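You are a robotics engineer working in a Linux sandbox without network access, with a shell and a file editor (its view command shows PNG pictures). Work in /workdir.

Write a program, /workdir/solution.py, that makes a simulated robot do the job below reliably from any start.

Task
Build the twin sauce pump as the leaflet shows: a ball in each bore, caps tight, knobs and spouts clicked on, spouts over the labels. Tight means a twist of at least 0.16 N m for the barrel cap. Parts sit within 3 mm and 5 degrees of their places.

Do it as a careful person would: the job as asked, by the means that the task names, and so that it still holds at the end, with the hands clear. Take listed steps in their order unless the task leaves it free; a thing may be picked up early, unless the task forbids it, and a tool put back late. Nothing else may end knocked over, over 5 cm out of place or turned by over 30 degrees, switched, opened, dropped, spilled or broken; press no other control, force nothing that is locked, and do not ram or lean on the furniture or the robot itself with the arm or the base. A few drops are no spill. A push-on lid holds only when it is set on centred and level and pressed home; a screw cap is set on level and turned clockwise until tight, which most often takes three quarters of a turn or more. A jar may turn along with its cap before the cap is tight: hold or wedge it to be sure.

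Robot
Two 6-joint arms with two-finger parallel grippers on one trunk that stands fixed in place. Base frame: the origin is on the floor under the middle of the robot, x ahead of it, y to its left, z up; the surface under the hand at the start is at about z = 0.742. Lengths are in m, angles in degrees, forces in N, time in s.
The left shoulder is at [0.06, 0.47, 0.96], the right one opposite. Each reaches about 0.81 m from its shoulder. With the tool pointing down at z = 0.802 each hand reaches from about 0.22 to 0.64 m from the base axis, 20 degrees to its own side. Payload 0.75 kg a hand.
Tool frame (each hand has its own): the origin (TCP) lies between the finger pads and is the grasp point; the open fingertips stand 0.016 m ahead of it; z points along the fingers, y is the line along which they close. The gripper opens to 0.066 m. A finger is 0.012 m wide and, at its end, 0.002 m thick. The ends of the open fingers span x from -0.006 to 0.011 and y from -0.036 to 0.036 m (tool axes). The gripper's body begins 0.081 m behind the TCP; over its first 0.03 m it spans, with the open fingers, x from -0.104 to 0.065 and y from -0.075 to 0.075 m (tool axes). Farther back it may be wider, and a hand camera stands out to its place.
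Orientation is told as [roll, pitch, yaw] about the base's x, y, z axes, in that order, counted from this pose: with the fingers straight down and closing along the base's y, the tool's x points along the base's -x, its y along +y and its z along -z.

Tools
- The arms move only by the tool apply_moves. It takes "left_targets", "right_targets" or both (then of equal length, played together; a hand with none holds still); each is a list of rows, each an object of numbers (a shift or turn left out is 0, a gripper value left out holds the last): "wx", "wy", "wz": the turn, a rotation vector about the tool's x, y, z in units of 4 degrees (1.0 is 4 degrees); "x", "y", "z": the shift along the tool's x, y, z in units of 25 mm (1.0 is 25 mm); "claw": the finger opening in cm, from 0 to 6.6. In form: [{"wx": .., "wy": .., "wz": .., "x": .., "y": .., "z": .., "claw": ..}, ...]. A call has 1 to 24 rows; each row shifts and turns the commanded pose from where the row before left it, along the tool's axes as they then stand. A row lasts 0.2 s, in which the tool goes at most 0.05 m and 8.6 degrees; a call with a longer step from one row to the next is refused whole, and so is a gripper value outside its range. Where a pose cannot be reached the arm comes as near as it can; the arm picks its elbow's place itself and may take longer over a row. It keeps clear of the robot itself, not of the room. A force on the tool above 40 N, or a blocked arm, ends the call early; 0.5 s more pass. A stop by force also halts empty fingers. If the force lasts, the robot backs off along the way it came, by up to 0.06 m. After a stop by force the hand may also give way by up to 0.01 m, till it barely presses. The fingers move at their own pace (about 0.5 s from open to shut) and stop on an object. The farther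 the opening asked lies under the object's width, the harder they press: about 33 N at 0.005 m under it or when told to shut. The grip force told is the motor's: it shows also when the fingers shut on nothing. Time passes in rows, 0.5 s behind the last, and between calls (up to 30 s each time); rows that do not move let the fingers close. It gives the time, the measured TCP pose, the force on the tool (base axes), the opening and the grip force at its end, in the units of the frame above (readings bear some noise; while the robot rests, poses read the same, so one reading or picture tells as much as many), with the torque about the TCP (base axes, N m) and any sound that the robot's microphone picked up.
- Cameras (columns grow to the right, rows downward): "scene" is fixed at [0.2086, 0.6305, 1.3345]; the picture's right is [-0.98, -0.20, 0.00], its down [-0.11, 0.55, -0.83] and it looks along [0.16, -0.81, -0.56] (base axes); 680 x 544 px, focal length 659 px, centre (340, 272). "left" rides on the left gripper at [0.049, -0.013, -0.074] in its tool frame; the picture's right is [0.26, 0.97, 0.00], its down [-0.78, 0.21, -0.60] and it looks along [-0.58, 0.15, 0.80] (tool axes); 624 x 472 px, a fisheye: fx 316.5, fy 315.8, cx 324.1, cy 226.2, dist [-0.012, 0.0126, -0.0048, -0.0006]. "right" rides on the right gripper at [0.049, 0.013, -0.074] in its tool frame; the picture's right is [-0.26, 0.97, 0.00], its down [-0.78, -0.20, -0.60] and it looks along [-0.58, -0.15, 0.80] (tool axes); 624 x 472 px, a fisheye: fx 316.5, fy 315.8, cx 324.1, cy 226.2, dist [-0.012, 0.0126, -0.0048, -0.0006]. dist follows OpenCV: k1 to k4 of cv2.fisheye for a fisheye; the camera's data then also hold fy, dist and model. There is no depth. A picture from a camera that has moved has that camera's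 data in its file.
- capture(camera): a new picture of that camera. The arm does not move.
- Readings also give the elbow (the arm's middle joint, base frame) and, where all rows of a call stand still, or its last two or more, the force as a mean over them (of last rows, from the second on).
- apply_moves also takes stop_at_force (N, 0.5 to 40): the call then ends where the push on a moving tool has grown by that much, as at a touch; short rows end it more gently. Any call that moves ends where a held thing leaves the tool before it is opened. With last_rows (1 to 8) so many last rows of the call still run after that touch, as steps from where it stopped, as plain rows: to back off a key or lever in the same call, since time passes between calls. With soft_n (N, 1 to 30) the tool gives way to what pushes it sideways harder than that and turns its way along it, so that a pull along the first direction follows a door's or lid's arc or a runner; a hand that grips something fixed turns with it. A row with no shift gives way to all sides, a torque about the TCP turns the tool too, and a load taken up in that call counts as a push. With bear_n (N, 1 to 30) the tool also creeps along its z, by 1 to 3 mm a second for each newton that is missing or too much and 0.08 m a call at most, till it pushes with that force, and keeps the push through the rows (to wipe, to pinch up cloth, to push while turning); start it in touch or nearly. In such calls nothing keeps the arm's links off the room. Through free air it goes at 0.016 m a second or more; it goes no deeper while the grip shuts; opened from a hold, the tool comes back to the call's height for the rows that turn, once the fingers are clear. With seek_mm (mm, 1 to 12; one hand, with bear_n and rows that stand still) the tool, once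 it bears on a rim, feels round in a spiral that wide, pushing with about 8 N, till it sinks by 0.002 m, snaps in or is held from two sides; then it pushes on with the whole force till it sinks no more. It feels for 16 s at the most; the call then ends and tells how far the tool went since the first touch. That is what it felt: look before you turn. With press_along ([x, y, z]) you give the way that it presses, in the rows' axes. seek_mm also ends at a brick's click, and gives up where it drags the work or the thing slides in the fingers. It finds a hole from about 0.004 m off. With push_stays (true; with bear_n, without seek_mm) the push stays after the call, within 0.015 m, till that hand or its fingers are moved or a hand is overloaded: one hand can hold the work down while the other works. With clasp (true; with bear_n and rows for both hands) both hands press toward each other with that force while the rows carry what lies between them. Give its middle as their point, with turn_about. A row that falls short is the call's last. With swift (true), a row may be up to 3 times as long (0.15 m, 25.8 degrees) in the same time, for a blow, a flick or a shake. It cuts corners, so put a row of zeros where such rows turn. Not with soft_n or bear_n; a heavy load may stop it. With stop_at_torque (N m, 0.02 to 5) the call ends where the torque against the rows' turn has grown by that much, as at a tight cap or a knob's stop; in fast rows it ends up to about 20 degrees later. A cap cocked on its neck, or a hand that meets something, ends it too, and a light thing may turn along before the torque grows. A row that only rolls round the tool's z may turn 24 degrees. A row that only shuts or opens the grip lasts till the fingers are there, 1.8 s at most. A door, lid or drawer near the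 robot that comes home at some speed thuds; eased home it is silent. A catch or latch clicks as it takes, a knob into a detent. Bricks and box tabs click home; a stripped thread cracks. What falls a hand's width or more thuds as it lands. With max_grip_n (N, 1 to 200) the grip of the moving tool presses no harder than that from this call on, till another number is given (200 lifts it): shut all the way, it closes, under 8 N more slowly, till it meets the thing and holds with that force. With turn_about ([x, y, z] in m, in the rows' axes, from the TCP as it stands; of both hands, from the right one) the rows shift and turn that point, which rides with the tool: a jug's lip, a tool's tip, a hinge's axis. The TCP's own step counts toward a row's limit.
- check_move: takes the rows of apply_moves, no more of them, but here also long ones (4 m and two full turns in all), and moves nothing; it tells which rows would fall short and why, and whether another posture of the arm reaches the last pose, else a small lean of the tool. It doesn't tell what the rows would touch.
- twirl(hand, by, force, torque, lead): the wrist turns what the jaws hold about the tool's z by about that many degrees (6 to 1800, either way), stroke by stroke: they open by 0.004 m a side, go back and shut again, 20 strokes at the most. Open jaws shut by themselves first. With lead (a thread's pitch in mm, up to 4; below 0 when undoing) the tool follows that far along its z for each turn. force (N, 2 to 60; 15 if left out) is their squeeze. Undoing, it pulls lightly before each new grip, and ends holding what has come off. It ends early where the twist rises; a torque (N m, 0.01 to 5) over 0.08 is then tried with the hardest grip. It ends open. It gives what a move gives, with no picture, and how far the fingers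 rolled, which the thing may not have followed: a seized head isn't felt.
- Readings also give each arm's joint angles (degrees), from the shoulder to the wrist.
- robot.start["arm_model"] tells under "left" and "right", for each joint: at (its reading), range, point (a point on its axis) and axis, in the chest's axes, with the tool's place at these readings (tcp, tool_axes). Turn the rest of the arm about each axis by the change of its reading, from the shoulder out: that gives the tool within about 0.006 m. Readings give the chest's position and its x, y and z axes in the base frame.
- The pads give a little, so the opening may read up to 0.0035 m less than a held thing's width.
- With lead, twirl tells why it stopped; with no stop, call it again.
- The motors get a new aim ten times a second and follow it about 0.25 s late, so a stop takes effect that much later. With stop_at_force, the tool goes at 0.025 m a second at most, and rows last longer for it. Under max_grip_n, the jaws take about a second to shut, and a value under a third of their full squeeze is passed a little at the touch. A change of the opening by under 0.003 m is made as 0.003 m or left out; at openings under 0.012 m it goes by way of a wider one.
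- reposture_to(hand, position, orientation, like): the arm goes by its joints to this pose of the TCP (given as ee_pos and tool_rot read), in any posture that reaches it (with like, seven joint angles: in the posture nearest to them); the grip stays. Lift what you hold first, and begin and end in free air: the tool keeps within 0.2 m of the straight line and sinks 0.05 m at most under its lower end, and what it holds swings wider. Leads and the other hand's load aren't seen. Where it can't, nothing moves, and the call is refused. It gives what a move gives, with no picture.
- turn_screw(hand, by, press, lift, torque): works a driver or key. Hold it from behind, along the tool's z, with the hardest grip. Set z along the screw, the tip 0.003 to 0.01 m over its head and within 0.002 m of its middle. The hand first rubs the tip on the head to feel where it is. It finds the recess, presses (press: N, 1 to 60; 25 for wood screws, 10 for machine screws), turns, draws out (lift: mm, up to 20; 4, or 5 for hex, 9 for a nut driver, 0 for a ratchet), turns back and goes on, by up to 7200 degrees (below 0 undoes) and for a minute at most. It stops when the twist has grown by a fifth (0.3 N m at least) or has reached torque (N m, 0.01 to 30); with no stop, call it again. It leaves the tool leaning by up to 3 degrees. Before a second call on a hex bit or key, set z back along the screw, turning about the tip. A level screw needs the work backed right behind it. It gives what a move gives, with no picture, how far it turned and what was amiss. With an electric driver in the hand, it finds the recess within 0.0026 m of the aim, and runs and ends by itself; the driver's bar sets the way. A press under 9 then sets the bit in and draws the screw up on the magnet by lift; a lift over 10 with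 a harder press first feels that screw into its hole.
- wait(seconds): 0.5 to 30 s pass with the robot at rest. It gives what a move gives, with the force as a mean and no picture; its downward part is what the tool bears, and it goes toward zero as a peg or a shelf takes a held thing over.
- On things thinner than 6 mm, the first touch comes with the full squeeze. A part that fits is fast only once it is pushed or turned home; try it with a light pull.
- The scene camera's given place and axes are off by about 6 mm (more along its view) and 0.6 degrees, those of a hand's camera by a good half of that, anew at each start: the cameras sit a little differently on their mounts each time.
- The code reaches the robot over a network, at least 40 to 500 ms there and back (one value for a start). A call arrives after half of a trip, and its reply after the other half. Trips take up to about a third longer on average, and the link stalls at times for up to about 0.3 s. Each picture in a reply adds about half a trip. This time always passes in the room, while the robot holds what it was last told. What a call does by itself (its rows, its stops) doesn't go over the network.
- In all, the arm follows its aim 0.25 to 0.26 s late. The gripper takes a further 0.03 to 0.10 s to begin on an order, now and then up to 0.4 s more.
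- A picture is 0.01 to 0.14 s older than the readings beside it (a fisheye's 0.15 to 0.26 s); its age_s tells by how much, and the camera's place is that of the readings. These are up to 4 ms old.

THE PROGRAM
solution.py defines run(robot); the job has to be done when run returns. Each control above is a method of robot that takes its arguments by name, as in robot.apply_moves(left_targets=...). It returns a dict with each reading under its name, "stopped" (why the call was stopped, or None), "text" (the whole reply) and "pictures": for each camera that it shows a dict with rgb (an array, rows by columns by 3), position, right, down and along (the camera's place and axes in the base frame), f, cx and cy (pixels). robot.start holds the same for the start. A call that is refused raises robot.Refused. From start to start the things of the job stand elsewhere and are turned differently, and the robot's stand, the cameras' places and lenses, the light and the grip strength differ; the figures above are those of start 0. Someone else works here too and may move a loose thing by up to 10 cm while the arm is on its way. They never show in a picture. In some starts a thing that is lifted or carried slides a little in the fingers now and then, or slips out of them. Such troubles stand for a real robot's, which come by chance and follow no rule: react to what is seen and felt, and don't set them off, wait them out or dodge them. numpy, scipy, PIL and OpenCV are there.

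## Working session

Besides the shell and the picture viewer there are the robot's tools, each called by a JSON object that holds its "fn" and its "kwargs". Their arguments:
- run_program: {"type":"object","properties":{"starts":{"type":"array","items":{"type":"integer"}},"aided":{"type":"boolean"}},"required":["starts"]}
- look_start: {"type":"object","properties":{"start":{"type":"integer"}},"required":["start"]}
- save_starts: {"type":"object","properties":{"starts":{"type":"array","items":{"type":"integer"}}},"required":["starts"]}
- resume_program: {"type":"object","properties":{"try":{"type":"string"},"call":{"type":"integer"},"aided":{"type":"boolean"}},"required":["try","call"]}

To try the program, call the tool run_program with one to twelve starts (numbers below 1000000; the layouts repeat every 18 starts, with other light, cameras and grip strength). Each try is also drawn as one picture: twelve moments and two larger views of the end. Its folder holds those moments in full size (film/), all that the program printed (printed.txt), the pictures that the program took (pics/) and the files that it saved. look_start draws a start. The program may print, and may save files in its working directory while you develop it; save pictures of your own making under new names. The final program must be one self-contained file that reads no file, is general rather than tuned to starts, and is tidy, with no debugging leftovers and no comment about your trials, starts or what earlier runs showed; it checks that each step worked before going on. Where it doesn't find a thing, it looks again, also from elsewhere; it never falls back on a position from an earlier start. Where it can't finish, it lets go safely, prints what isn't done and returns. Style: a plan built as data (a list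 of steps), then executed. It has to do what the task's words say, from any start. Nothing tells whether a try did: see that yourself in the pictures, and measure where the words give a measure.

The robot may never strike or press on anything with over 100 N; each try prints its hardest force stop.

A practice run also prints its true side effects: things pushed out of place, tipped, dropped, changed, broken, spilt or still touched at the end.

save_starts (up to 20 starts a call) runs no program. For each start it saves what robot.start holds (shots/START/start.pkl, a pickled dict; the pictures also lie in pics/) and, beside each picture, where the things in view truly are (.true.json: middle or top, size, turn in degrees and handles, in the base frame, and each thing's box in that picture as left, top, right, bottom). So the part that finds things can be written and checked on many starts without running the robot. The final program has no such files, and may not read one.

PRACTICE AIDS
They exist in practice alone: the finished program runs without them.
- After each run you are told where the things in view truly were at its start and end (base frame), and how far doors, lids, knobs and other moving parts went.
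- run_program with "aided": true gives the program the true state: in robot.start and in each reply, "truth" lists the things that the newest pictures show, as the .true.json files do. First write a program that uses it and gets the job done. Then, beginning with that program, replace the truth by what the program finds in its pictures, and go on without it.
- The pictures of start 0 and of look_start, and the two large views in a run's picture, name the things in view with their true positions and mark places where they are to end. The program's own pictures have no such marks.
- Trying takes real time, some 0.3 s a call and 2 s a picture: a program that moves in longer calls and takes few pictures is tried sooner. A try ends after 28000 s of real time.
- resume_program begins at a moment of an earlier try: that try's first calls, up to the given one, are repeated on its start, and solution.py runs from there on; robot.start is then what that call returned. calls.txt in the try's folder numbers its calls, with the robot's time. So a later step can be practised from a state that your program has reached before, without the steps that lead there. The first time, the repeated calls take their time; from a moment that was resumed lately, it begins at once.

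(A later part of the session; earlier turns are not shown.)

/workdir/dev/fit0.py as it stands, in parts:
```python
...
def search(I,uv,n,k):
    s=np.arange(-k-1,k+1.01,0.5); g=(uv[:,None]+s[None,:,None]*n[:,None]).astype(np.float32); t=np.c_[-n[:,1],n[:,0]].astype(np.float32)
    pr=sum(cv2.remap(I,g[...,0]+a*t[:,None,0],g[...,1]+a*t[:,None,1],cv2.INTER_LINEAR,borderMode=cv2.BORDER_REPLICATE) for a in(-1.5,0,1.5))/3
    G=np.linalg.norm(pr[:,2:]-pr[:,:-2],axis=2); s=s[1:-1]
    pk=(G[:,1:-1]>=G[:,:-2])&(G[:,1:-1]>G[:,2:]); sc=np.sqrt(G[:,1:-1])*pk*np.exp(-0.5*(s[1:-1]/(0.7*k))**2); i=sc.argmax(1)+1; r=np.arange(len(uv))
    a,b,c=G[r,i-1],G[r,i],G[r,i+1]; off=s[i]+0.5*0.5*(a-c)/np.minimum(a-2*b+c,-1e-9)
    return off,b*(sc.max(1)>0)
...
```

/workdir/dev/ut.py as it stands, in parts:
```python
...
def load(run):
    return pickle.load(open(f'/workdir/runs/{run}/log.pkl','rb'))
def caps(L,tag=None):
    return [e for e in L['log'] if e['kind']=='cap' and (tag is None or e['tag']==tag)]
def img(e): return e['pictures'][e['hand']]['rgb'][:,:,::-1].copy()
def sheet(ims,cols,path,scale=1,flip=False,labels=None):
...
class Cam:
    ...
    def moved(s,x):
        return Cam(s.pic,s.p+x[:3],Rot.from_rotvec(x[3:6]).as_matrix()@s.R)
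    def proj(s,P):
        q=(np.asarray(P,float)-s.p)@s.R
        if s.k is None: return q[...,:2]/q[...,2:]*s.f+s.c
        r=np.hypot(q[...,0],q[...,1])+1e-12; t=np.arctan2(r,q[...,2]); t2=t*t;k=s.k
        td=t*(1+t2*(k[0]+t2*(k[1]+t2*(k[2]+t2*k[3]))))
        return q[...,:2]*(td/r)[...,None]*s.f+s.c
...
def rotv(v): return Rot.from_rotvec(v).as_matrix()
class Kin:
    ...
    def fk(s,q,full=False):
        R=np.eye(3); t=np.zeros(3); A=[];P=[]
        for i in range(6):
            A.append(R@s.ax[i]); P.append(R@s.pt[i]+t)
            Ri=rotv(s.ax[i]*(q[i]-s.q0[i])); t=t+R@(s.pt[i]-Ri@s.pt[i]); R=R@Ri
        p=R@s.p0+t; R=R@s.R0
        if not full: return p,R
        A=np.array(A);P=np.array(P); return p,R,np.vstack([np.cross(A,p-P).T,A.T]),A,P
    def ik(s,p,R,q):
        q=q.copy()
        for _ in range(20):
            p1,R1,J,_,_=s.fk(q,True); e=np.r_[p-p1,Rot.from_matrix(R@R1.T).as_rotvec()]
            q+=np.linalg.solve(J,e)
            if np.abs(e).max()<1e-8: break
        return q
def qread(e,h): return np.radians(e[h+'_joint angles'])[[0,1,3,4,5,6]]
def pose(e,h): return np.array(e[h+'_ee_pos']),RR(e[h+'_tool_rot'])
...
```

{"fn": "run_program", "kwargs": {"starts": [0]}}

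```text
start 0: the program ran to its end; ended at 352 s after 227 calls; force stops 2, the hardest at 41 N; side effects: none; picture: runs/006_start0/film.png
truly, at the start (base frame, m): valve ball middle [0.321, 0.178, 0.749], turned -19.0 degrees; valve ball middle [0.617, -0.178, 0.749], turned 89.0 degrees; plunger middle [0.57, 0.155, 0.815], turned 90.0 degrees; return spring middle [0.398, 0.113, 0.76], turned 58.0 degrees; portion collar middle [0.298, -0.031, 0.748], turned 19.0 degrees; valve ball middle [0.508, 0.088, 0.749], turned 154.0 degrees; valve ball middle [0.343, -0.026, 0.749], turned 22.0 degrees; plunger middle [0.57, -0.335, 0.815], turned 90.0 degrees; return spring middle [0.609, -0.267, 0.76], turned 130.0 degrees; portion collar middle [0.47, -0.239, 0.748], turned 120.0 degrees; barrel cap middle [0.561, -0.053, 0.75], turned 80.0 degrees; plunger knob middle [0.338, -0.14, 0.754], turned -64.0 degrees; spout middle [0.339, 0.094, 0.754], turned -85.0 degrees; barrel cap middle [0.415, -0.348, 0.75], turned -5.0 degrees; plunger knob middle [0.348, -0.232, 0.754], turned 13.0 degrees; spout middle [0.293, -0.215, 0.754], turned 5.0 degrees
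truly, at the end (base frame, m): valve ball middle [0.321, 0.178, 0.749], turned -19.0 degrees; valve ball middle [0.617, -0.178, 0.749], turned 89.0 degrees; plunger middle [0.57, 0.155, 0.815], turned 90.0 degrees; return spring middle [0.398, 0.113, 0.76], turned 58.0 degrees; portion collar middle [0.298, -0.031, 0.748], turned 19.0 degrees; valve ball middle [0.508, 0.088, 0.749], turned 154.0 degrees; valve ball middle [0.343, -0.026, 0.749], turned 22.0 degrees; plunger middle [0.57, -0.335, 0.815], turned 90.0 degrees; return spring middle [0.609, -0.267, 0.76], turned 130.0 degrees; portion collar middle [0.47, -0.239, 0.748], turned 120.0 degrees; barrel cap middle [0.561, -0.053, 0.75], turned 80.0 degrees; plunger knob middle [0.338, -0.14, 0.754], turned -64.0 degrees; spout middle [0.339, 0.094, 0.754], turned -85.0 degrees; barrel cap middle [0.415, -0.348, 0.75], turned -5.0 degrees; plunger knob middle [0.33, -0.311, 0.754], turned 14.0 degrees; spout middle [0.293, -0.215, 0.754], turned 5.0 degrees
grasp_force: 0.2
left_joint angles: [18.6, -26.1, 0.0, 122.7, 0.6, 83.1, 18.8]
left_elbow: [-0.014, 0.495, 1.256]
right_ee_pos: [0.5128, -0.217, 0.7589]
right_tool_rot: [0.4, -21.0, 29.0]
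right_ft_force: [-5.3, -2.8, 3.3]
right_mean force: [-21.15, -12.95, 32.34]
right_wrist_torque: [0.07, -0.25, 0.02]
right_grip_width: 0.0
right_grasp_force: 0.2
right_joint angles: [29.0, 38.7, 0.0, 96.0, 0.9, 24.3, -0.9]
right_elbow: [0.265, -0.356, 1.1571]
right joints allow a turn about the tool's z of: [170.0, -170.0]
chest position: [0.0, 0.0001, 0.9601]
chest axes: [[1.0, 0.0001, 0.0001], [-0.0001, 1.0, 0.0], [-0.0001, 0.0, 1.0]]
stops so far: 2, the hardest at 41 N
stopped in row 3 (right hand): the force on the tool passed its limit at 41 N (the readings are from after the stop); the commanded pose is now the measured one
time_s: 323.4
left_ee_pos: [0.2683, 0.3978, 1.021]
left_tool_rot: [-0.6, -0.1, 0.3]
left_ft_force: [-0.5, -0.2, -0.5]
left_wrist_torque: [0.03, -0.01, 0.03]
left_grip_width: 0.066
left_grasp_force: 0.1
left_joint angles: [18.6, -26.1, 0.0, 122.7, 0.6, 83.1, 18.8]
left_elbow: [-0.014, 0.495, 1.256]
right_ee_pos: [0.5152, -0.2164, 0.7689]
right_tool_rot: [0.2, -21.5, 29.0]
right_ft_force: [-0.8, -0.8, 3.8]
right_wrist_torque: [-0.11, 0.29, -0.01]
right_grip_width: 0.0
right_grasp_force: 0.0
right_joint angles: [29.0, 37.6, 0.0, 95.9, 0.5, 25.0, -0.5]
right_elbow: [0.2612, -0.3581, 1.161]
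right joints allow a turn about the tool's z of: [170.0, -170.0]
chest position: [0.0001, 0.0001, 0.9601]
chest axes: [[1.0, 0.0, 0.0], [0.0, 1.0, 0.0], [0.0, 0.0, 1.0]]
stops so far: 2, the hardest at 41 N
time_s: 327.2
left_ee_pos: [0.2683, 0.3977, 1.021]
left_tool_rot: [-0.6, -0.1, 0.3]
left_ft_force: [-0.7, -0.8, -0.5]
left_mean force: [-0.12, -0.07, -0.01]
left_wrist_torque: [-0.02, 0.03, 0.02]
left_grip_width: 0.066
left_grasp_force: 0.1
left_joint angles: [18.6, -26.1, 0.0, 122.7, 0.6, 83.1, 18.8]
left_elbow: [-0.014, 0.495, 1.256]
right_ee_pos: [0.5112, -0.2185, 0.7936]
right_tool_rot: [0.2, -20.2, 29.1]
right_ft_force: [6.5, 3.8, -6.9]
right_mean force: [5.64, 2.96, -6.7]
right_wrist_torque: [0.13, -0.22, 0.01]
right_grip_width: 0.0
right_grasp_force: 0.0
right_joint angles: [29.0, 34.3, 0.0, 95.9, 0.5, 29.6, -0.4]
right_elbow: [0.251, -0.3641, 1.1741]
right joints allow a turn about the tool's z of: [170.0, -170.0]
chest position: [0.0001, 0.0001, 0.9601]
chest axes: [[1.0, 0.0, 0.0], [0.0, 1.0, 0.0], [0.0, 0.0, 1.0]]
stops so far: 2, the hardest at 41 N
```

```bash
cd /workdir/dev; cat > t7.py <<'EOF'
from fit0 import *
np.set_printoptions(precision=2,suppress=True,linewidth=200)
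L=load('006_start0'); h='right'; K=Kin(L['start'],h); prev=None;E=[];DQ=[];n=0
for e in L['log']:
    if e['hand']!=h or e['kind']=='cap': continue
    q=qread(e,h); p,R=pose(e,h); pc,Rc=e['cmd'][h]; qm=K.ik(p,R,q); qc=K.ik(pc,Rc,q); t=e.get('tag','')
    if t.startswith('settle') and n<12: n+=1; print(t,e['time_s'],(p-pc)*1e3,np.degrees(qc-qm))
    if t.startswith('fr'): E.append(np.degrees(qc-qm)); DQ.append(np.degrees(qm-prev))
    if t in('press','stop','side'): print(t,(pc*1e3).round(0),(p*1e3).round(1),np.degrees(qc-qm),e[h+'_ft_force'],e[h+'_wrist_torque'],(e['stopped'] or '')[:30])
    prev=qm
E,DQ=np.array(E),np.array(DQ)
print('   up',np.array([np.median(E[DQ[:,j]>0.12,j]) for j in range(6)]),np.array([np.std(E[DQ[:,j]>0.12,j]) for j in range(6)]),'down',np.array([np.median(E[DQ[:,j]<-0.12,j]) for j in range(6)]),np.array([np.std(E[DQ[:,j]<-0.12,j]) for j in range(6)]))
print(np.c_[E[:26],DQ[:26]])
EOF
python3 t7.py 2>/dev/null; grep -h "^stopped" ../runs/006_start0/printed.txt
```

```text
settle 5.7 [-0.06 -1.22  1.2 ] [ 0.21  0.25 -0.12 -0.32 -0.12  0.35]
settle_w 6.8 [ 0.04 -0.92  1.4 ] [ 0.19  0.26 -0.13 -0.31 -0.03  0.33]
settle_w 7.9 [ 0.14 -0.82  1.5 ] [ 0.18  0.25 -0.09 -0.31 -0.06  0.32]
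settle_w 9.1 [ 0.14 -0.92  1.8 ] [ 0.19  0.28 -0.08 -0.31 -0.11  0.34]
settle 9.9 [ 1.43  1.55 -6.36] [ 0.16 -1.28  0.74 -0.54 -0.24  0.65]
settle_w 11.0 [ 1.23  1.25 -6.46] [ 0.17 -1.23  0.64 -0.55 -0.19  0.66]
settle_w 12.2 [ 1.13  1.15 -6.36] [ 0.17 -1.2   0.61 -0.55 -0.2   0.67]
settle_w 13.3 [ 1.03  1.05 -6.26] [ 0.17 -1.16  0.58 -0.55 -0.2   0.67]
settle 14.1 [-1.43 -0.71 -5.25] [-0.   -0.58 -0.08 -0.17 -0.13  0.14]
settle_w 15.3 [-1.33 -0.51 -5.05] [ 0.03 -0.6  -0.02 -0.31 -0.18  0.28]
settle_w 16.4 [-1.13 -0.41 -4.85] [ 0.04 -0.57 -0.04 -0.31 -0.09  0.29]
settle_w 17.5 [-1.43 -0.21 -4.55] [-0.01 -0.53 -0.03 -0.3  -0.13  0.23]
press [ 360. -280.  765.] [ 362.1 -277.2  769.7] [-0.09  0.61  0.3  -0.34 -0.31  0.44] [2.0, 0.6, 4.0] [-0.17, 0.19, 0.09] 
press [ 360. -280.  760.] [ 362.1 -277.2  764.4] [-0.09  0.57  0.28 -0.35 -0.25  0.35] [1.6, 0.7, 3.8] [-0.19, 0.21, 0.08] 
press [ 360. -280.  755.] [ 361.3 -277.8  759. ] [-0.02  0.51  0.28 -0.53 -0.49  0.57] [-2.3, -2.1, 3.8] [-0.2, 0.18, 0.09] 
press [ 360. -280.  750.] [ 361.5 -277.8  758.6] [-0.    1.28  0.21 -0.53 -1.1   0.59] [-6.1, -3.9, 22.6] [-0.29, 0.4, 0.02] 
press [ 360. -280.  745.] [ 361.  -276.   758.4] [-0.23  2.09  0.14 -0.71 -1.63  0.61] [3.0, 1.9, 0.5] [-0.09, 0.23, 0.0] stopped in row 4 (right hand):
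press [ 360. -280.  820.] [ 357.1 -279.6  824.2] [-0.08  0.69 -0.02 -0.55 -1.07  0.45] [-0.6, 0.4, -7.6] [0.23, -0.19, -0.05] 
press [ 510. -220.  765.] [ 512.9 -216.9  782.9] [-0.04  2.02  0.23 -0.58 -1.26  0.42] [1.8, 1.4, 4.1] [-0.14, 0.23, 0.01] 
press [ 510. -220.  760.] [ 512.4 -217.3  776.8] [-0.03  1.91  0.27 -0.6  -1.49  0.46] [-1.5, -0.7, 4.6] [-0.14, 0.18, 0.04] 
press [ 510. -220.  755.] [ 512.4 -217.4  771.8] [-0.    1.94  0.21 -0.71 -1.46  0.68] [-1.4, -0.7, 3.3] [-0.15, 0.23, 0.04] 
press [ 510. -220.  750.] [ 512.1 -217.6  766.8] [ 0.    2.02  0.06 -0.73 -1.38  0.71] [-0.6, -1.1, 4.0] [-0.18, 0.24, 0.06] 
press [ 510. -220.  745.] [ 512.  -217.5  761.7] [-0.01  2.03 -0.   -0.74 -1.33  0.7 ] [-1.7, -0.4, 3.8] [-0.15, 0.22, 0.05] 
press [ 510. -220.  740.] [ 511.7 -217.6  758.8] [-0.02  2.38 -0.16 -0.74 -1.52  0.7 ] [-5.2, -4.0, 9.1] [-0.15, 0.28, 0.02] 
press [ 510. -220.  735.] [ 512.7 -217.1  758.8] [-0.02  3.   -0.22 -0.76 -1.78  0.72] [-7.3, -4.1, 16.4] [-0.28, 0.42, -0.01] 
press [ 510. -220.  730.] [ 512.9 -217.   758.6] [-0.01  3.67 -0.37 -0.76 -2.2   0.73] [-18.5, -10.0, 28.4] [-0.33, 0.58, 0.02] 
press [ 510. -220.  725.] [ 512.8 -217.   758.9] [ 0.01  4.4  -0.45 -0.93 -2.95  0.81] [-5.3, -2.8, 3.3] [0.07, -0.25, 0.02] stopped in row 3 (right hand):
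press [ 510. -220.  820.] [ 507.2 -219.6  842.2] [-0.    2.59  0.58 -0.8  -3.57  0.58] [0.0, -0.7, -7.7] [0.18, -0.2, -0.03] 
stop [ 510. -220.  730.] [ 515.2 -216.4  768.9] [ 0.    4.82 -0.15 -0.43 -3.16  0.34] [-0.8, -0.8, 3.8] [-0.11, 0.29, -0.01] 
stop [ 510. -220.  730.] [ 514.9 -216.6  767.6] [ 0.    4.67 -0.16 -0.43 -3.11  0.34] [-1.8, -1.8, 3.5] [-0.13, 0.26, -0.03] 
stop [ 510. -220.  730.] [ 514.9 -216.6  767.5] [ 0.    4.66 -0.16 -0.43 -3.1   0.34] [-2.2, -1.2, 3.1] [-0.08, 0.24, -0.02] 
stop [ 510. -220.  770.] [ 511.2 -218.5  793.6] [ 0.    2.77  0.46 -0.44 -3.02  0.43] [6.5, 3.8, -6.9] [0.13, -0.22, 0.01] 
side [ 475. -170.  800.] [ 477.9 -168.9  835.1] [ 0.16  3.59  0.64 -0.19 -2.75  0.43] [-10.7, -8.1, 1.0] [0.24, -0.17, 0.04] 
side [ 475. -165.  800.] [ 478.2 -165.7  835. ] [ 0.3   3.68  0.41 -0.09 -2.67  0.44] [-9.5, -9.0, 0.1] [0.19, -0.18, -0.02] 
side [ 475. -160.  800.] [ 478.7 -165.7  835.1] [ 0.75  3.79  0.18  0.01 -3.12  0.74] [-14.7, -11.8, 2.8] [0.23, -0.18, 0.04] 
side [ 475. -155.  800.] [ 480.8 -165.   835.6] [ 1.16  3.78  0.28  0.3  -3.52  0.85] [-17.2, -17.0, 6.0] [0.25, -0.16, 0.02] 
side [ 475. -150.  800.] [ 484.6 -163.8  836. ] [ 1.66  3.71  0.45  0.52 -3.52  0.77] [-15.4, -15.9, 5.6] [0.17, -0.11, 0.06] 
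side [ 475. -145.  800.] [ 486.7 -162.2  836.4] [ 2.02  3.82  0.29  0.67 -3.44  0.68] [-16.5, -18.1, 5.3] [0.2, -0.14, 0.04] 
side [ 475. -140.  800.] [ 489.3 -160.6  837.3] [ 2.44  3.83  0.4   0.75 -3.63  0.88] [-16.5, -18.6, 5.5] [0.25, -0.09, 0.08] 
side [ 475. -135.  800.] [ 492.9 -157.9  838.1] [ 2.82  3.79  0.59  0.87 -3.49  0.72] [-11.2, -15.7, 6.2] [0.15, -0.01, 0.0] 
side [ 475. -130.  800.] [ 494.6 -156.2  838.3] [ 3.16  3.9   0.37  0.96 -3.46  0.85] [-14.4, -20.1, 6.6] [0.2, -0.13, 0.02] 
side [ 475. -125.  800.] [ 496.9 -153.9  838.6] [ 3.46  3.9   0.39  1.11 -3.46  0.71] [-13.9, -19.9, 7.4] [0.21, -0.11, 0.04] 
   up [ 0.13  0.41  0.42 -0.11  0.06  0.44] [0.13 0.11 0.16 0.18 0.21 0.25] down [-0.06 -0.99 -0.38 -0.34 -0.27  0.2 ] [0.09 0.11 0.17 0.18 0.17 0.25]
[[-0.02  0.24  0.54 -0.28 -0.18  0.2  -1.85  0.07  1.36  0.48 -1.93 -2.  ]
 [-0.13  0.26 -0.03 -0.28 -0.03  0.2  -0.17  0.35 -0.    0.09  0.05 -0.33]
 [-0.1   0.34 -0.44 -0.32  0.19  0.36 -0.31  0.29 -0.17  0.14 -0.02 -0.49]
 [-0.05  0.45 -0.57 -0.34  0.21  0.41 -0.32  0.27 -0.46  0.11  0.19 -0.38]
 [ 0.01  0.43 -0.46 -0.32  0.12  0.37 -0.33  0.4  -0.7   0.08  0.31 -0.27]
 [ 0.04  0.46 -0.53 -0.33  0.06  0.39 -0.29  0.35 -0.53  0.09  0.28 -0.34]
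 [ 0.3   0.06  0.08 -0.41 -0.15  0.7   0.01  0.02 -0.01 -0.   -0.01  0.01]
 [ 0.17 -0.28  0.34 -0.47 -0.18  0.51  0.4  -0.05  0.33 -0.04 -0.19  0.51]
 [ 0.03 -0.68  0.39 -0.44 -0.33  0.46  0.41  0.02  0.53 -0.12 -0.06  0.38]
 [ 0.15 -1.    0.47 -0.45 -0.38  0.49  0.15 -0.05  0.5  -0.09 -0.15  0.3 ]
 [ 0.16 -0.94  0.33 -0.46 -0.2   0.5   0.27 -0.43  0.72 -0.08 -0.39  0.32]
 [ 0.14 -0.93  0.38 -0.46 -0.25  0.49  0.3  -0.37  0.52 -0.1  -0.14  0.35]
 [ 0.2  -0.94  0.38 -0.49 -0.24  0.57  0.22 -0.36  0.56 -0.07 -0.2   0.26]
 [ 0.23 -1.01  0.45 -0.51 -0.23  0.61  0.26 -0.29  0.49 -0.08 -0.2   0.31]
 [ 0.17 -0.93  0.43 -0.49 -0.29  0.54  0.36 -0.44  0.58 -0.12 -0.13  0.43]
 [ 0.17 -1.06  0.53 -0.5  -0.26  0.54  0.29 -0.23  0.44 -0.1  -0.21  0.35]
 [ 0.14 -1.06  0.5  -0.5  -0.23  0.52  0.32 -0.36  0.57 -0.11 -0.21  0.39]
 [ 0.25 -0.96  0.54 -0.54 -0.27  0.66  0.19 -0.46  0.5  -0.07 -0.14  0.23]
 [-0.05 -0.59  0.01 -0.43 -0.11  0.29  0.   -0.01 -0.01  0.    0.02 -0.  ]
 [ 0.03 -0.24 -0.3  -0.35  0.04  0.4  -0.37  0.01 -0.23  0.02  0.03 -0.47]
 [-0.02  0.11 -0.28 -0.32 -0.13  0.33 -0.24  0.01 -0.56  0.08  0.35 -0.29]
 [-0.06  0.34 -0.45 -0.34  0.11  0.4  -0.25  0.13 -0.38  0.12 -0.05 -0.42]
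 [-0.02  0.49 -0.62 -0.35  0.23  0.46 -0.33  0.21 -0.39  0.12  0.08 -0.4 ]
 [-0.    0.41 -0.49 -0.32  0.18  0.35 -0.3   0.45 -0.69  0.07  0.24 -0.24]
 [ 0.26  0.46 -0.59 -0.41  0.24  0.66  0.05  0.29 -0.42 -0.02  0.13  0.06]
 [ 0.21  0.37 -0.52 -0.49  0.26  0.57  0.35  0.43 -0.6  -0.03  0.16  0.46]]
stopped in row 4 (right hand): the force on the tool passed its limit at 40 N (the readings are from after the stop); the commanded pose is now the measured one
stopped in row 3 (right hand): the force on the tool passed its limit at 41 N (the readings are from after the stop); the commanded pose is now the measured one
```

```bash
cd /workdir/dev; cat > t8.py <<'EOF'
from fit0 import *
V=pickle.load(open('V4.pkl','rb')); P=pickle.load(open('P.pkl','rb'))
np.set_printoptions(precision=2,suppress=True,linewidth=200)
Rm0=np.array([[0.2560,0.9667,0],[-0.7756,0.2054,-0.5968],[-0.577,0.1528,0.8024]]).T
u,_,vt=np.linalg.svd(Rm0); Rm0=u@vt; M={}
for run in('005_start1','005_start2','005_start10'):
  for h in('left','right'):
    W=[v for v in V if v['run']==run and v['h']==h]; K=Kin(W[0]['start'],h)
    Rm=Rm0 if h=='left' else Rm0*[[-1,1,1],[1,-1,-1],[-1,1,1]]
    pm=np.array([0.04855,-0.01287 if h=='left' else 0.01287,-0.074])
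    D=[(K.ik(*pose(v['state'],h),qread(v['state'],h)),v['c'].p,v['c'].R,v['org']) for v in W]
    def res(x,sc):
        o=[]
        for d in D:
            p,R=K.fk(d[0]+np.radians(x[:6])); pc=p+R@(pm+x[6:9]*1e-3)-x[12:15]*1e-3-d[3]; Rc=R@rotv(np.radians(x[9:12]))@Rm
            o.append(np.r_[(pc-d[1]*(1+sc*x[15]/100))*1e3,np.degrees(Rot.from_matrix(Rc@d[2].T).as_rotvec())*3])
        return np.r_[np.ravel(o),x[:6]/15,x[6:9]/9,x[9:12]/0.9,x[12:15]/20,x[15]/10]
    for sc in(1,0):
        r=least_squares(res,np.zeros(16),loss='cauchy',args=(sc,)); e=r.fun[:6*len(D)].reshape(-1,6)
        print(run,h,r.x[:6],r.x[6:9],r.x[9:12],r.x[12:15],r.x[15:],'mad',np.median(abs(e),0)*1.48/[1,1,1,3,3,3])
    M[run,h]=(pm+r.x[6:9]*1e-3,rotv(np.radians(r.x[9:12]))@Rm)
pickle.dump(M,open('M.pkl','wb'))
ims=[]
for run,h in(('005_start1','left'),('005_start2','right'),('005_start10','right')):
    L=load(run); C=[e for e in caps(L,'finger') if e['hand']==h]; print([e['state'][h+'_grip_width'] for e in C])
    e=C[0]; c=Cam(e['pictures'][h],*M[run,h]); w=e['state'][h+'_grip_width']/2
    for s in(-1,1):
        res=0.0002; Z,X=np.meshgrid(np.arange(-0.07,0.025,res),np.arange(-0.03,0.03,res),indexing='ij')
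        uv=c.proj(np.stack([X,X*0+s*w,Z],-1)).astype(np.float32); im=cv2.remap((255*(img(e)/255.)**0.5).astype(np.uint8),uv[...,0],uv[...,1],cv2.INTER_CUBIC)
        for z in np.arange(-0.07,0.025,0.01):
            for x in np.arange(-0.03,0.03,0.01): cv2.circle(im,(int(round((x+0.03)/res)),int(round((z+0.07)/res))),2 if abs(x)+abs(z)>1e-6 else 4,(0,255,0),-1)
        ims.append(im)
sheet(ims,6,'../tmp/a.png')
EOF
python3 t8.py
```

```text
005_start1 left [ 0.63 -0.19  0.5  -3.02  0.27  2.43] [-2.32 -0.85 -0.67] [-0.24 -0.03  0.  ] [-1.02  3.71  4.08] [-0.1] mad [0.31 0.38 0.52 0.09 0.1  0.08]
005_start1 left [ 0.63 -0.19  0.52 -3.02  0.25  2.43] [-2.24 -0.86 -0.74] [-0.24 -0.03  0.  ] [-1.01  3.7   3.86] [0.] mad [0.33 0.35 0.53 0.09 0.1  0.08]
005_start1 right [-0.4  -0.13  0.11  0.94  2.69 -5.38] [ 0.67 -3.1   2.77] [-0.19  0.04  0.01] [-8.22  0.07  3.09] [-0.18] mad [0.36 0.22 0.37 0.12 0.08 0.07]
005_start1 right [-0.39 -0.12  0.14  0.93  2.66 -5.37] [ 0.81 -3.05  2.61] [-0.19  0.05  0.01] [-8.27  0.18  2.66] [0.] mad [0.51 0.25 0.45 0.12 0.08 0.07]
005_start2 left [ 0.78 -0.17  0.05 -0.7   2.51  0.13] [-4.55  2.46  4.43] [-0.09 -0.13 -0.01] [-11.28  -1.99   2.47] [0.01] mad [0.75 0.87 0.3  0.11 0.12 0.15]
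005_start2 left [ 0.78 -0.17  0.05 -0.7   2.51  0.14] [-4.56  2.46  4.44] [-0.09 -0.13 -0.01] [-11.29  -1.99   2.5 ] [0.] mad [0.75 0.88 0.3  0.11 0.12 0.15]
005_start2 right [-0.93 -0.19  0.33  3.51  0.01  3.43] [-2.8   0.05 -0.12] [-0.08 -0.14  0.01] [-2.23  3.66  1.32] [0.08] mad [0.5  0.25 0.38 0.07 0.1  0.08]
005_start2 right [-0.93 -0.19  0.31  3.51  0.02  3.43] [-2.85  0.04 -0.09] [-0.08 -0.14  0.01] [-2.25  3.62  1.55] [0.] mad [0.55 0.31 0.37 0.07 0.1  0.08]
005_start10 left [ 1.27  0.53 -0.1  -5.07 -2.04 -2.82] [ 0.23 -1.84  2.55] [-0.48 -0.21  0.02] [8.38 5.58 2.06] [0.17] mad [0.55 0.41 0.51 0.08 0.1  0.13]
005_start10 left [ 1.26  0.51 -0.09 -5.06 -2.03 -2.82] [ 0.15 -1.8   2.77] [-0.47 -0.21  0.02] [8.3  5.68 2.38] [0.] mad [0.51 0.37 0.47 0.08 0.1  0.13]
005_start10 right [-0.13  0.05  0.1   0.98  0.54 -7.35] [-1.95  0.4   1.25] [-0.07  0.22 -0.03] [-3.15  2.55  0.73] [0.27] mad [0.3  0.38 0.36 0.08 0.08 0.06]
005_start10 right [-0.13  0.07  0.03  0.98  0.6  -7.34] [-2.1   0.32  1.47] [-0.07  0.22 -0.03] [-3.31  2.54  1.44] [0.] mad [0.47 0.24 0.4  0.08 0.08 0.06]
[0.066, 0.066, 0.0449, 0.0449, 0.03, 0.03, 0.0149, 0.0149, 0.0, 0.0]
[0.066, 0.066, 0.0451, 0.0451, 0.0299, 0.0299, 0.015, 0.015, 0.0, 0.0]
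[0.066, 0.066, 0.045, 0.045, 0.03, 0.03, 0.015, 0.015, 0.0, 0.0]
```

View /workdir/tmp/a.png

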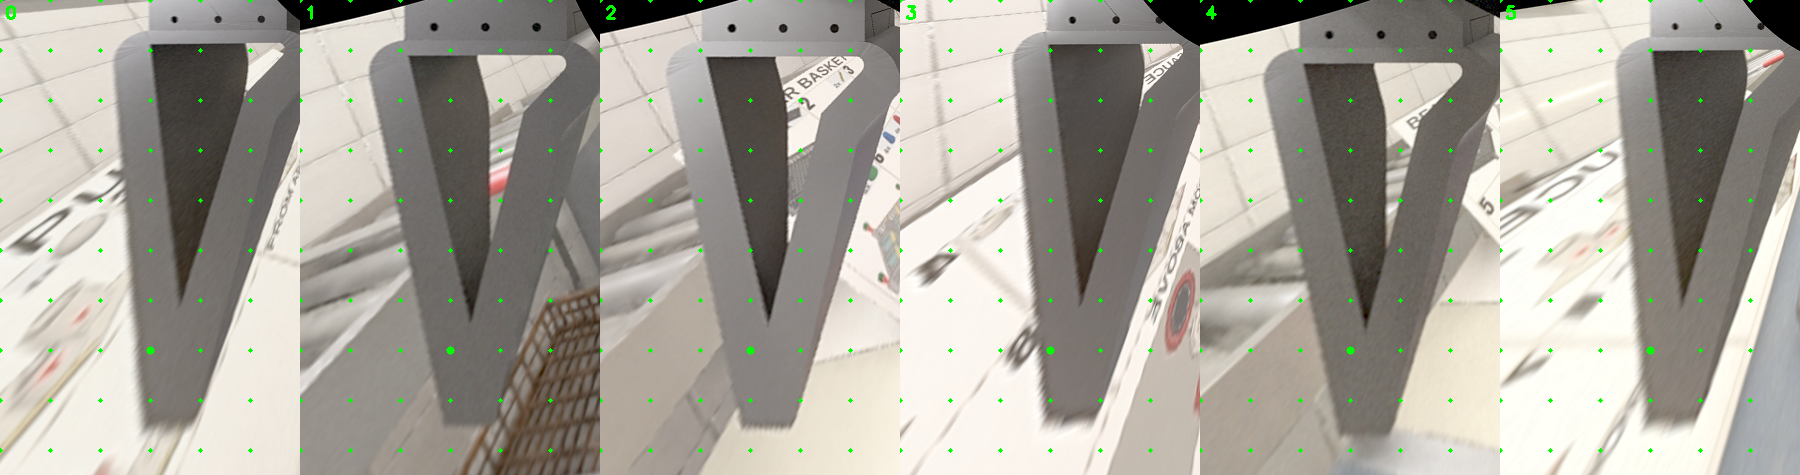

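```bash
cd /workdir/dev; cat > t9.py <<'EOF'
from fit0 import *
np.set_printoptions(precision=2,suppress=True,linewidth=200)
M=pickle.load(open('M.pkl','rb')); D=[]
for run in('005_start1','005_start2','005_start10'):
    L=load(run)
    for e in caps(L,'finger'): h=e['hand']; D.append(dict(k=(run,h),pic=e['pictures'][h],w=e['state'][h+'_grip_width']/2))
    del L
pickle.dump(D,open('FD.pkl','wb'))
# show pixel grid of a few views for hand picks
sel=[0,4,8]
ims=[]
for i in sel:
    im=(255*(D[i]['pic']['rgb'][:,:,::-1]/255.)**0.5).astype(np.uint8).copy()
    for x in range(0,624,50):
        for y in range(0,472,50): cv2.circle(im,(x,y),2 if x%100==0 and y%100==0 else 1,(0,255,0),-1)
    ims.append(im)
print(D[0]['k'],[D[i]['w'] for i in sel])
sheet(ims,3,'../tmp/a.png')
EOF
python3 t9.py
```

```text
('005_start1', 'right') [0.033, 0.015, 0.0]
```

View /workdir/tmp/a.png

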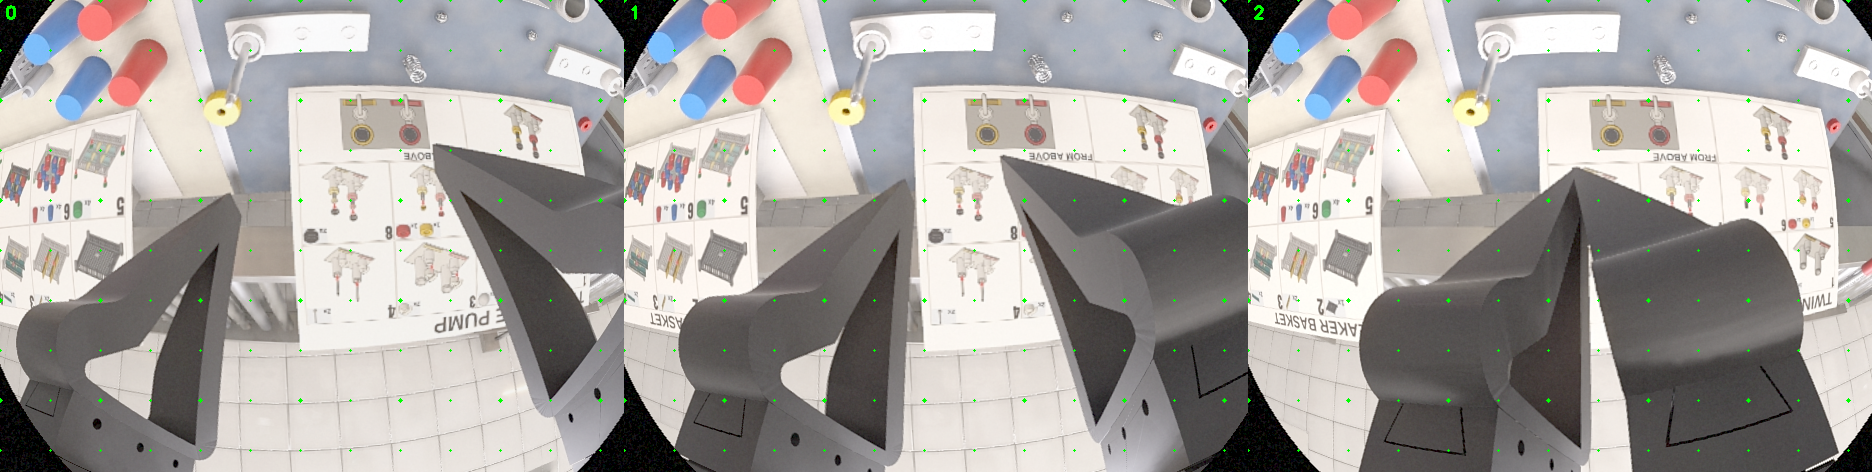

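```bash
cd /workdir/dev; cat > t10.py <<'EOF'
from fit0 import *
np.set_printoptions(precision=2,suppress=True,linewidth=200)
M=pickle.load(open('M.pkl','rb')); D=pickle.load(open('FD.pkl','rb'))
obs={'tipn':[(0,-1,232,195),(0,1,435,145),(4,-1,281,181),(4,1,379,156),(8,-1,328,169)],
'tipf':[(0,-1,241,215),(0,1,435,165),(4,-1,290,200)],
'basef':[(0,-1,217,445),(0,1,540,405),(4,-1,279,452),(4,1,464,432)],
'apex':[(0,-1,218,244),(0,1,462,191),(4,-1,273,229),(4,1,397,203),(8,-1,331,217)],
'wbf':[(0,-1,196,445),(0,1,550,398),(4,-1,261,446),(4,1,474,424),(8,-1,333,447)],
'knee':[(0,-1,70,301),(4,-1,143,289),(4,1,558,205),(8,-1,213,277),(8,1,485,222)],
'kneein':[(0,-1,100,300),(0,1,555,212),(4,-1,205,288),(4,1,460,236),(8,-1,287,277),(8,1,345,260)],
'roundout':[(0,-1,17,340),(4,-1,56,345),(8,-1,111,345),(8,1,556,300)],
'roundin':[(0,-1,57,350),(4,-1,124,350),(4,1,531,320),(8,-1,231,350)],
}
X={}
for k,o in obs.items():
    r=least_squares(lambda x:np.ravel([Cam(D[i]['pic'],*M[D[i]['k']]).proj([x[0]*1e-3,s*(x[1]*1e-3+D[i]['w']),x[2]*1e-3])-[u,v] for i,s,u,v in o]),[0,3,-10]); X[k]=r.x; print(k,r.x,r.fun.std())
X['tipo']=X['tipn']+[0,1,0]
names=['tipn','tipf','basef','apex','wbf','knee','tipo']; lines=[('tipn','tipf',5,0.15,0.85),('tipf','basef',24,0.03,0.9),('apex','wbf',20,0.08,0.92),('tipo','knee',20,0.03,0.85)]
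keys=list(M)
for d in D: d['I']=cv2.GaussianBlur(d['pic']['rgb'].astype(np.float32)/255,(0,0),0.8)
def pts(x,d):
    v=dict(zip(names,x[:21].reshape(-1,3)*1e-3)); j=21+6*keys.index(d['k']); c=Cam(d['pic'],*M[d['k']]).moved(x[j:j+6]*[1e-3,1e-3,1e-3,0.01745,0.01745,0.01745]); P=[];T=[];I=[]
    for s in(-1,1):
        for li,(a,b,n,t0,t1) in enumerate(lines):
            a,b=[(v[q]+[0,d['w'],0])*[1,s,1] for q in(a,b)]; P.append(a+np.linspace(t0,t1,n)[:,None]*(b-a)); T.append(np.tile(b-a,(n,1))); I+=[li if (li==3 or s*(d['w']*s-c.p[1])>0.006) else -1]*n
    return c,np.vstack(P),np.vstack(T),np.array(I)
x=np.r_[np.ravel([X[n] for n in names]),np.zeros(36)]; x0=x.copy()
for k in(4,3,2,2):
    ms=[]
    for d in D:
        c,P,T,I=pts(x,d); uv=c.proj(P); t=c.proj(P+1e-3*T)-uv; t/=np.linalg.norm(t,axis=1)[:,None]; n=np.c_[-t[:,1],t[:,0]]
        off,st=search(d['I'],uv,n,k); ok=(st>0.015)&(I>=0)&(uv[:,0]>8)&(uv[:,0]<615)&(uv[:,1]<465); ms.append((ok,uv+n*off[:,None],n,I))
    def res(x):
        o=[]
        for d,m in zip(D,ms):
            c,P,T,I=pts(x,d); o.append(((c.proj(P)-m[1])*m[2]).sum(1)[m[0]])
        return np.r_[np.concatenate(o),(x[:21]-x0[:21])/2,x[21:]/np.tile([0.15,0.15,0.15,0.02,0.02,0.02],6)]
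    r=least_squares(res,x,loss='soft_l1',f_scale=0.5,max_nfev=6); x=r.x; I=np.concatenate([m[3][m[0]] for m in ms])
    print([np.median(abs(r.fun[:len(I)][I==i])).round(2) for i in range(4)])
print(dict(zip(names,x[:21].reshape(-1,3).round(2).tolist()))); print(x[21:].reshape(-1,6))
EOF
python3 t10.py
```

```text
tipn [ 6.27  1.02 18.64] 1.469404823520337
tipf [-1.81  0.93 18.96] 1.93475677162125
basef [-27.64   7.78 -53.57] 2.7736314584786825
apex [ 2.7   1.6  -3.26] 1.8352414469816567
wbf [-18.09   7.43 -55.04] 2.399385407959278
knee [ 14.23  27.78 -31.24] 11.532240663728189
kneein [ 20.22   4.86 -39.89] 7.943050470824264
roundout [ 24.74  26.23 -55.17] 6.246876405571035
roundin [ 24.66   7.26 -55.93] 8.201500727210838
[np.float64(0.76), np.float64(0.28), np.float64(0.35), np.float64(0.79)]
[np.float64(0.15), np.float64(0.13), np.float64(0.13), np.float64(0.53)]
[np.float64(0.11), np.float64(0.14), np.float64(0.11), np.float64(0.16)]
[np.float64(0.12), np.float64(0.12), np.float64(0.12), np.float64(0.15)]
{'tipn': [6.27, -0.05, 15.67], 'tipf': [-1.58, -0.05, 15.58], 'basef': [-26.63, 6.94, -53.85], 'apex': [1.56, 1.97, -3.0], 'wbf': [-17.28, 7.23, -55.3], 'knee': [17.22, 22.07, -29.51], 'tipo': [7.75, 0.5, 18.41]}
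[[-0.22  0.05  0.4  -0.    0.03  0.15]
 [ 0.03 -0.1  -0.27  0.    0.01  0.07]
 [-0.26  0.21 -0.78 -0.1  -0.04 -0.01]
 [ 0.01 -0.1   0.18  0.01  0.01  0.01]
 [ 0.02  0.39  0.2  -0.01  0.    0.13]
 [ 0.3  -0.29 -0.82 -0.   -0.    0.07]]
```

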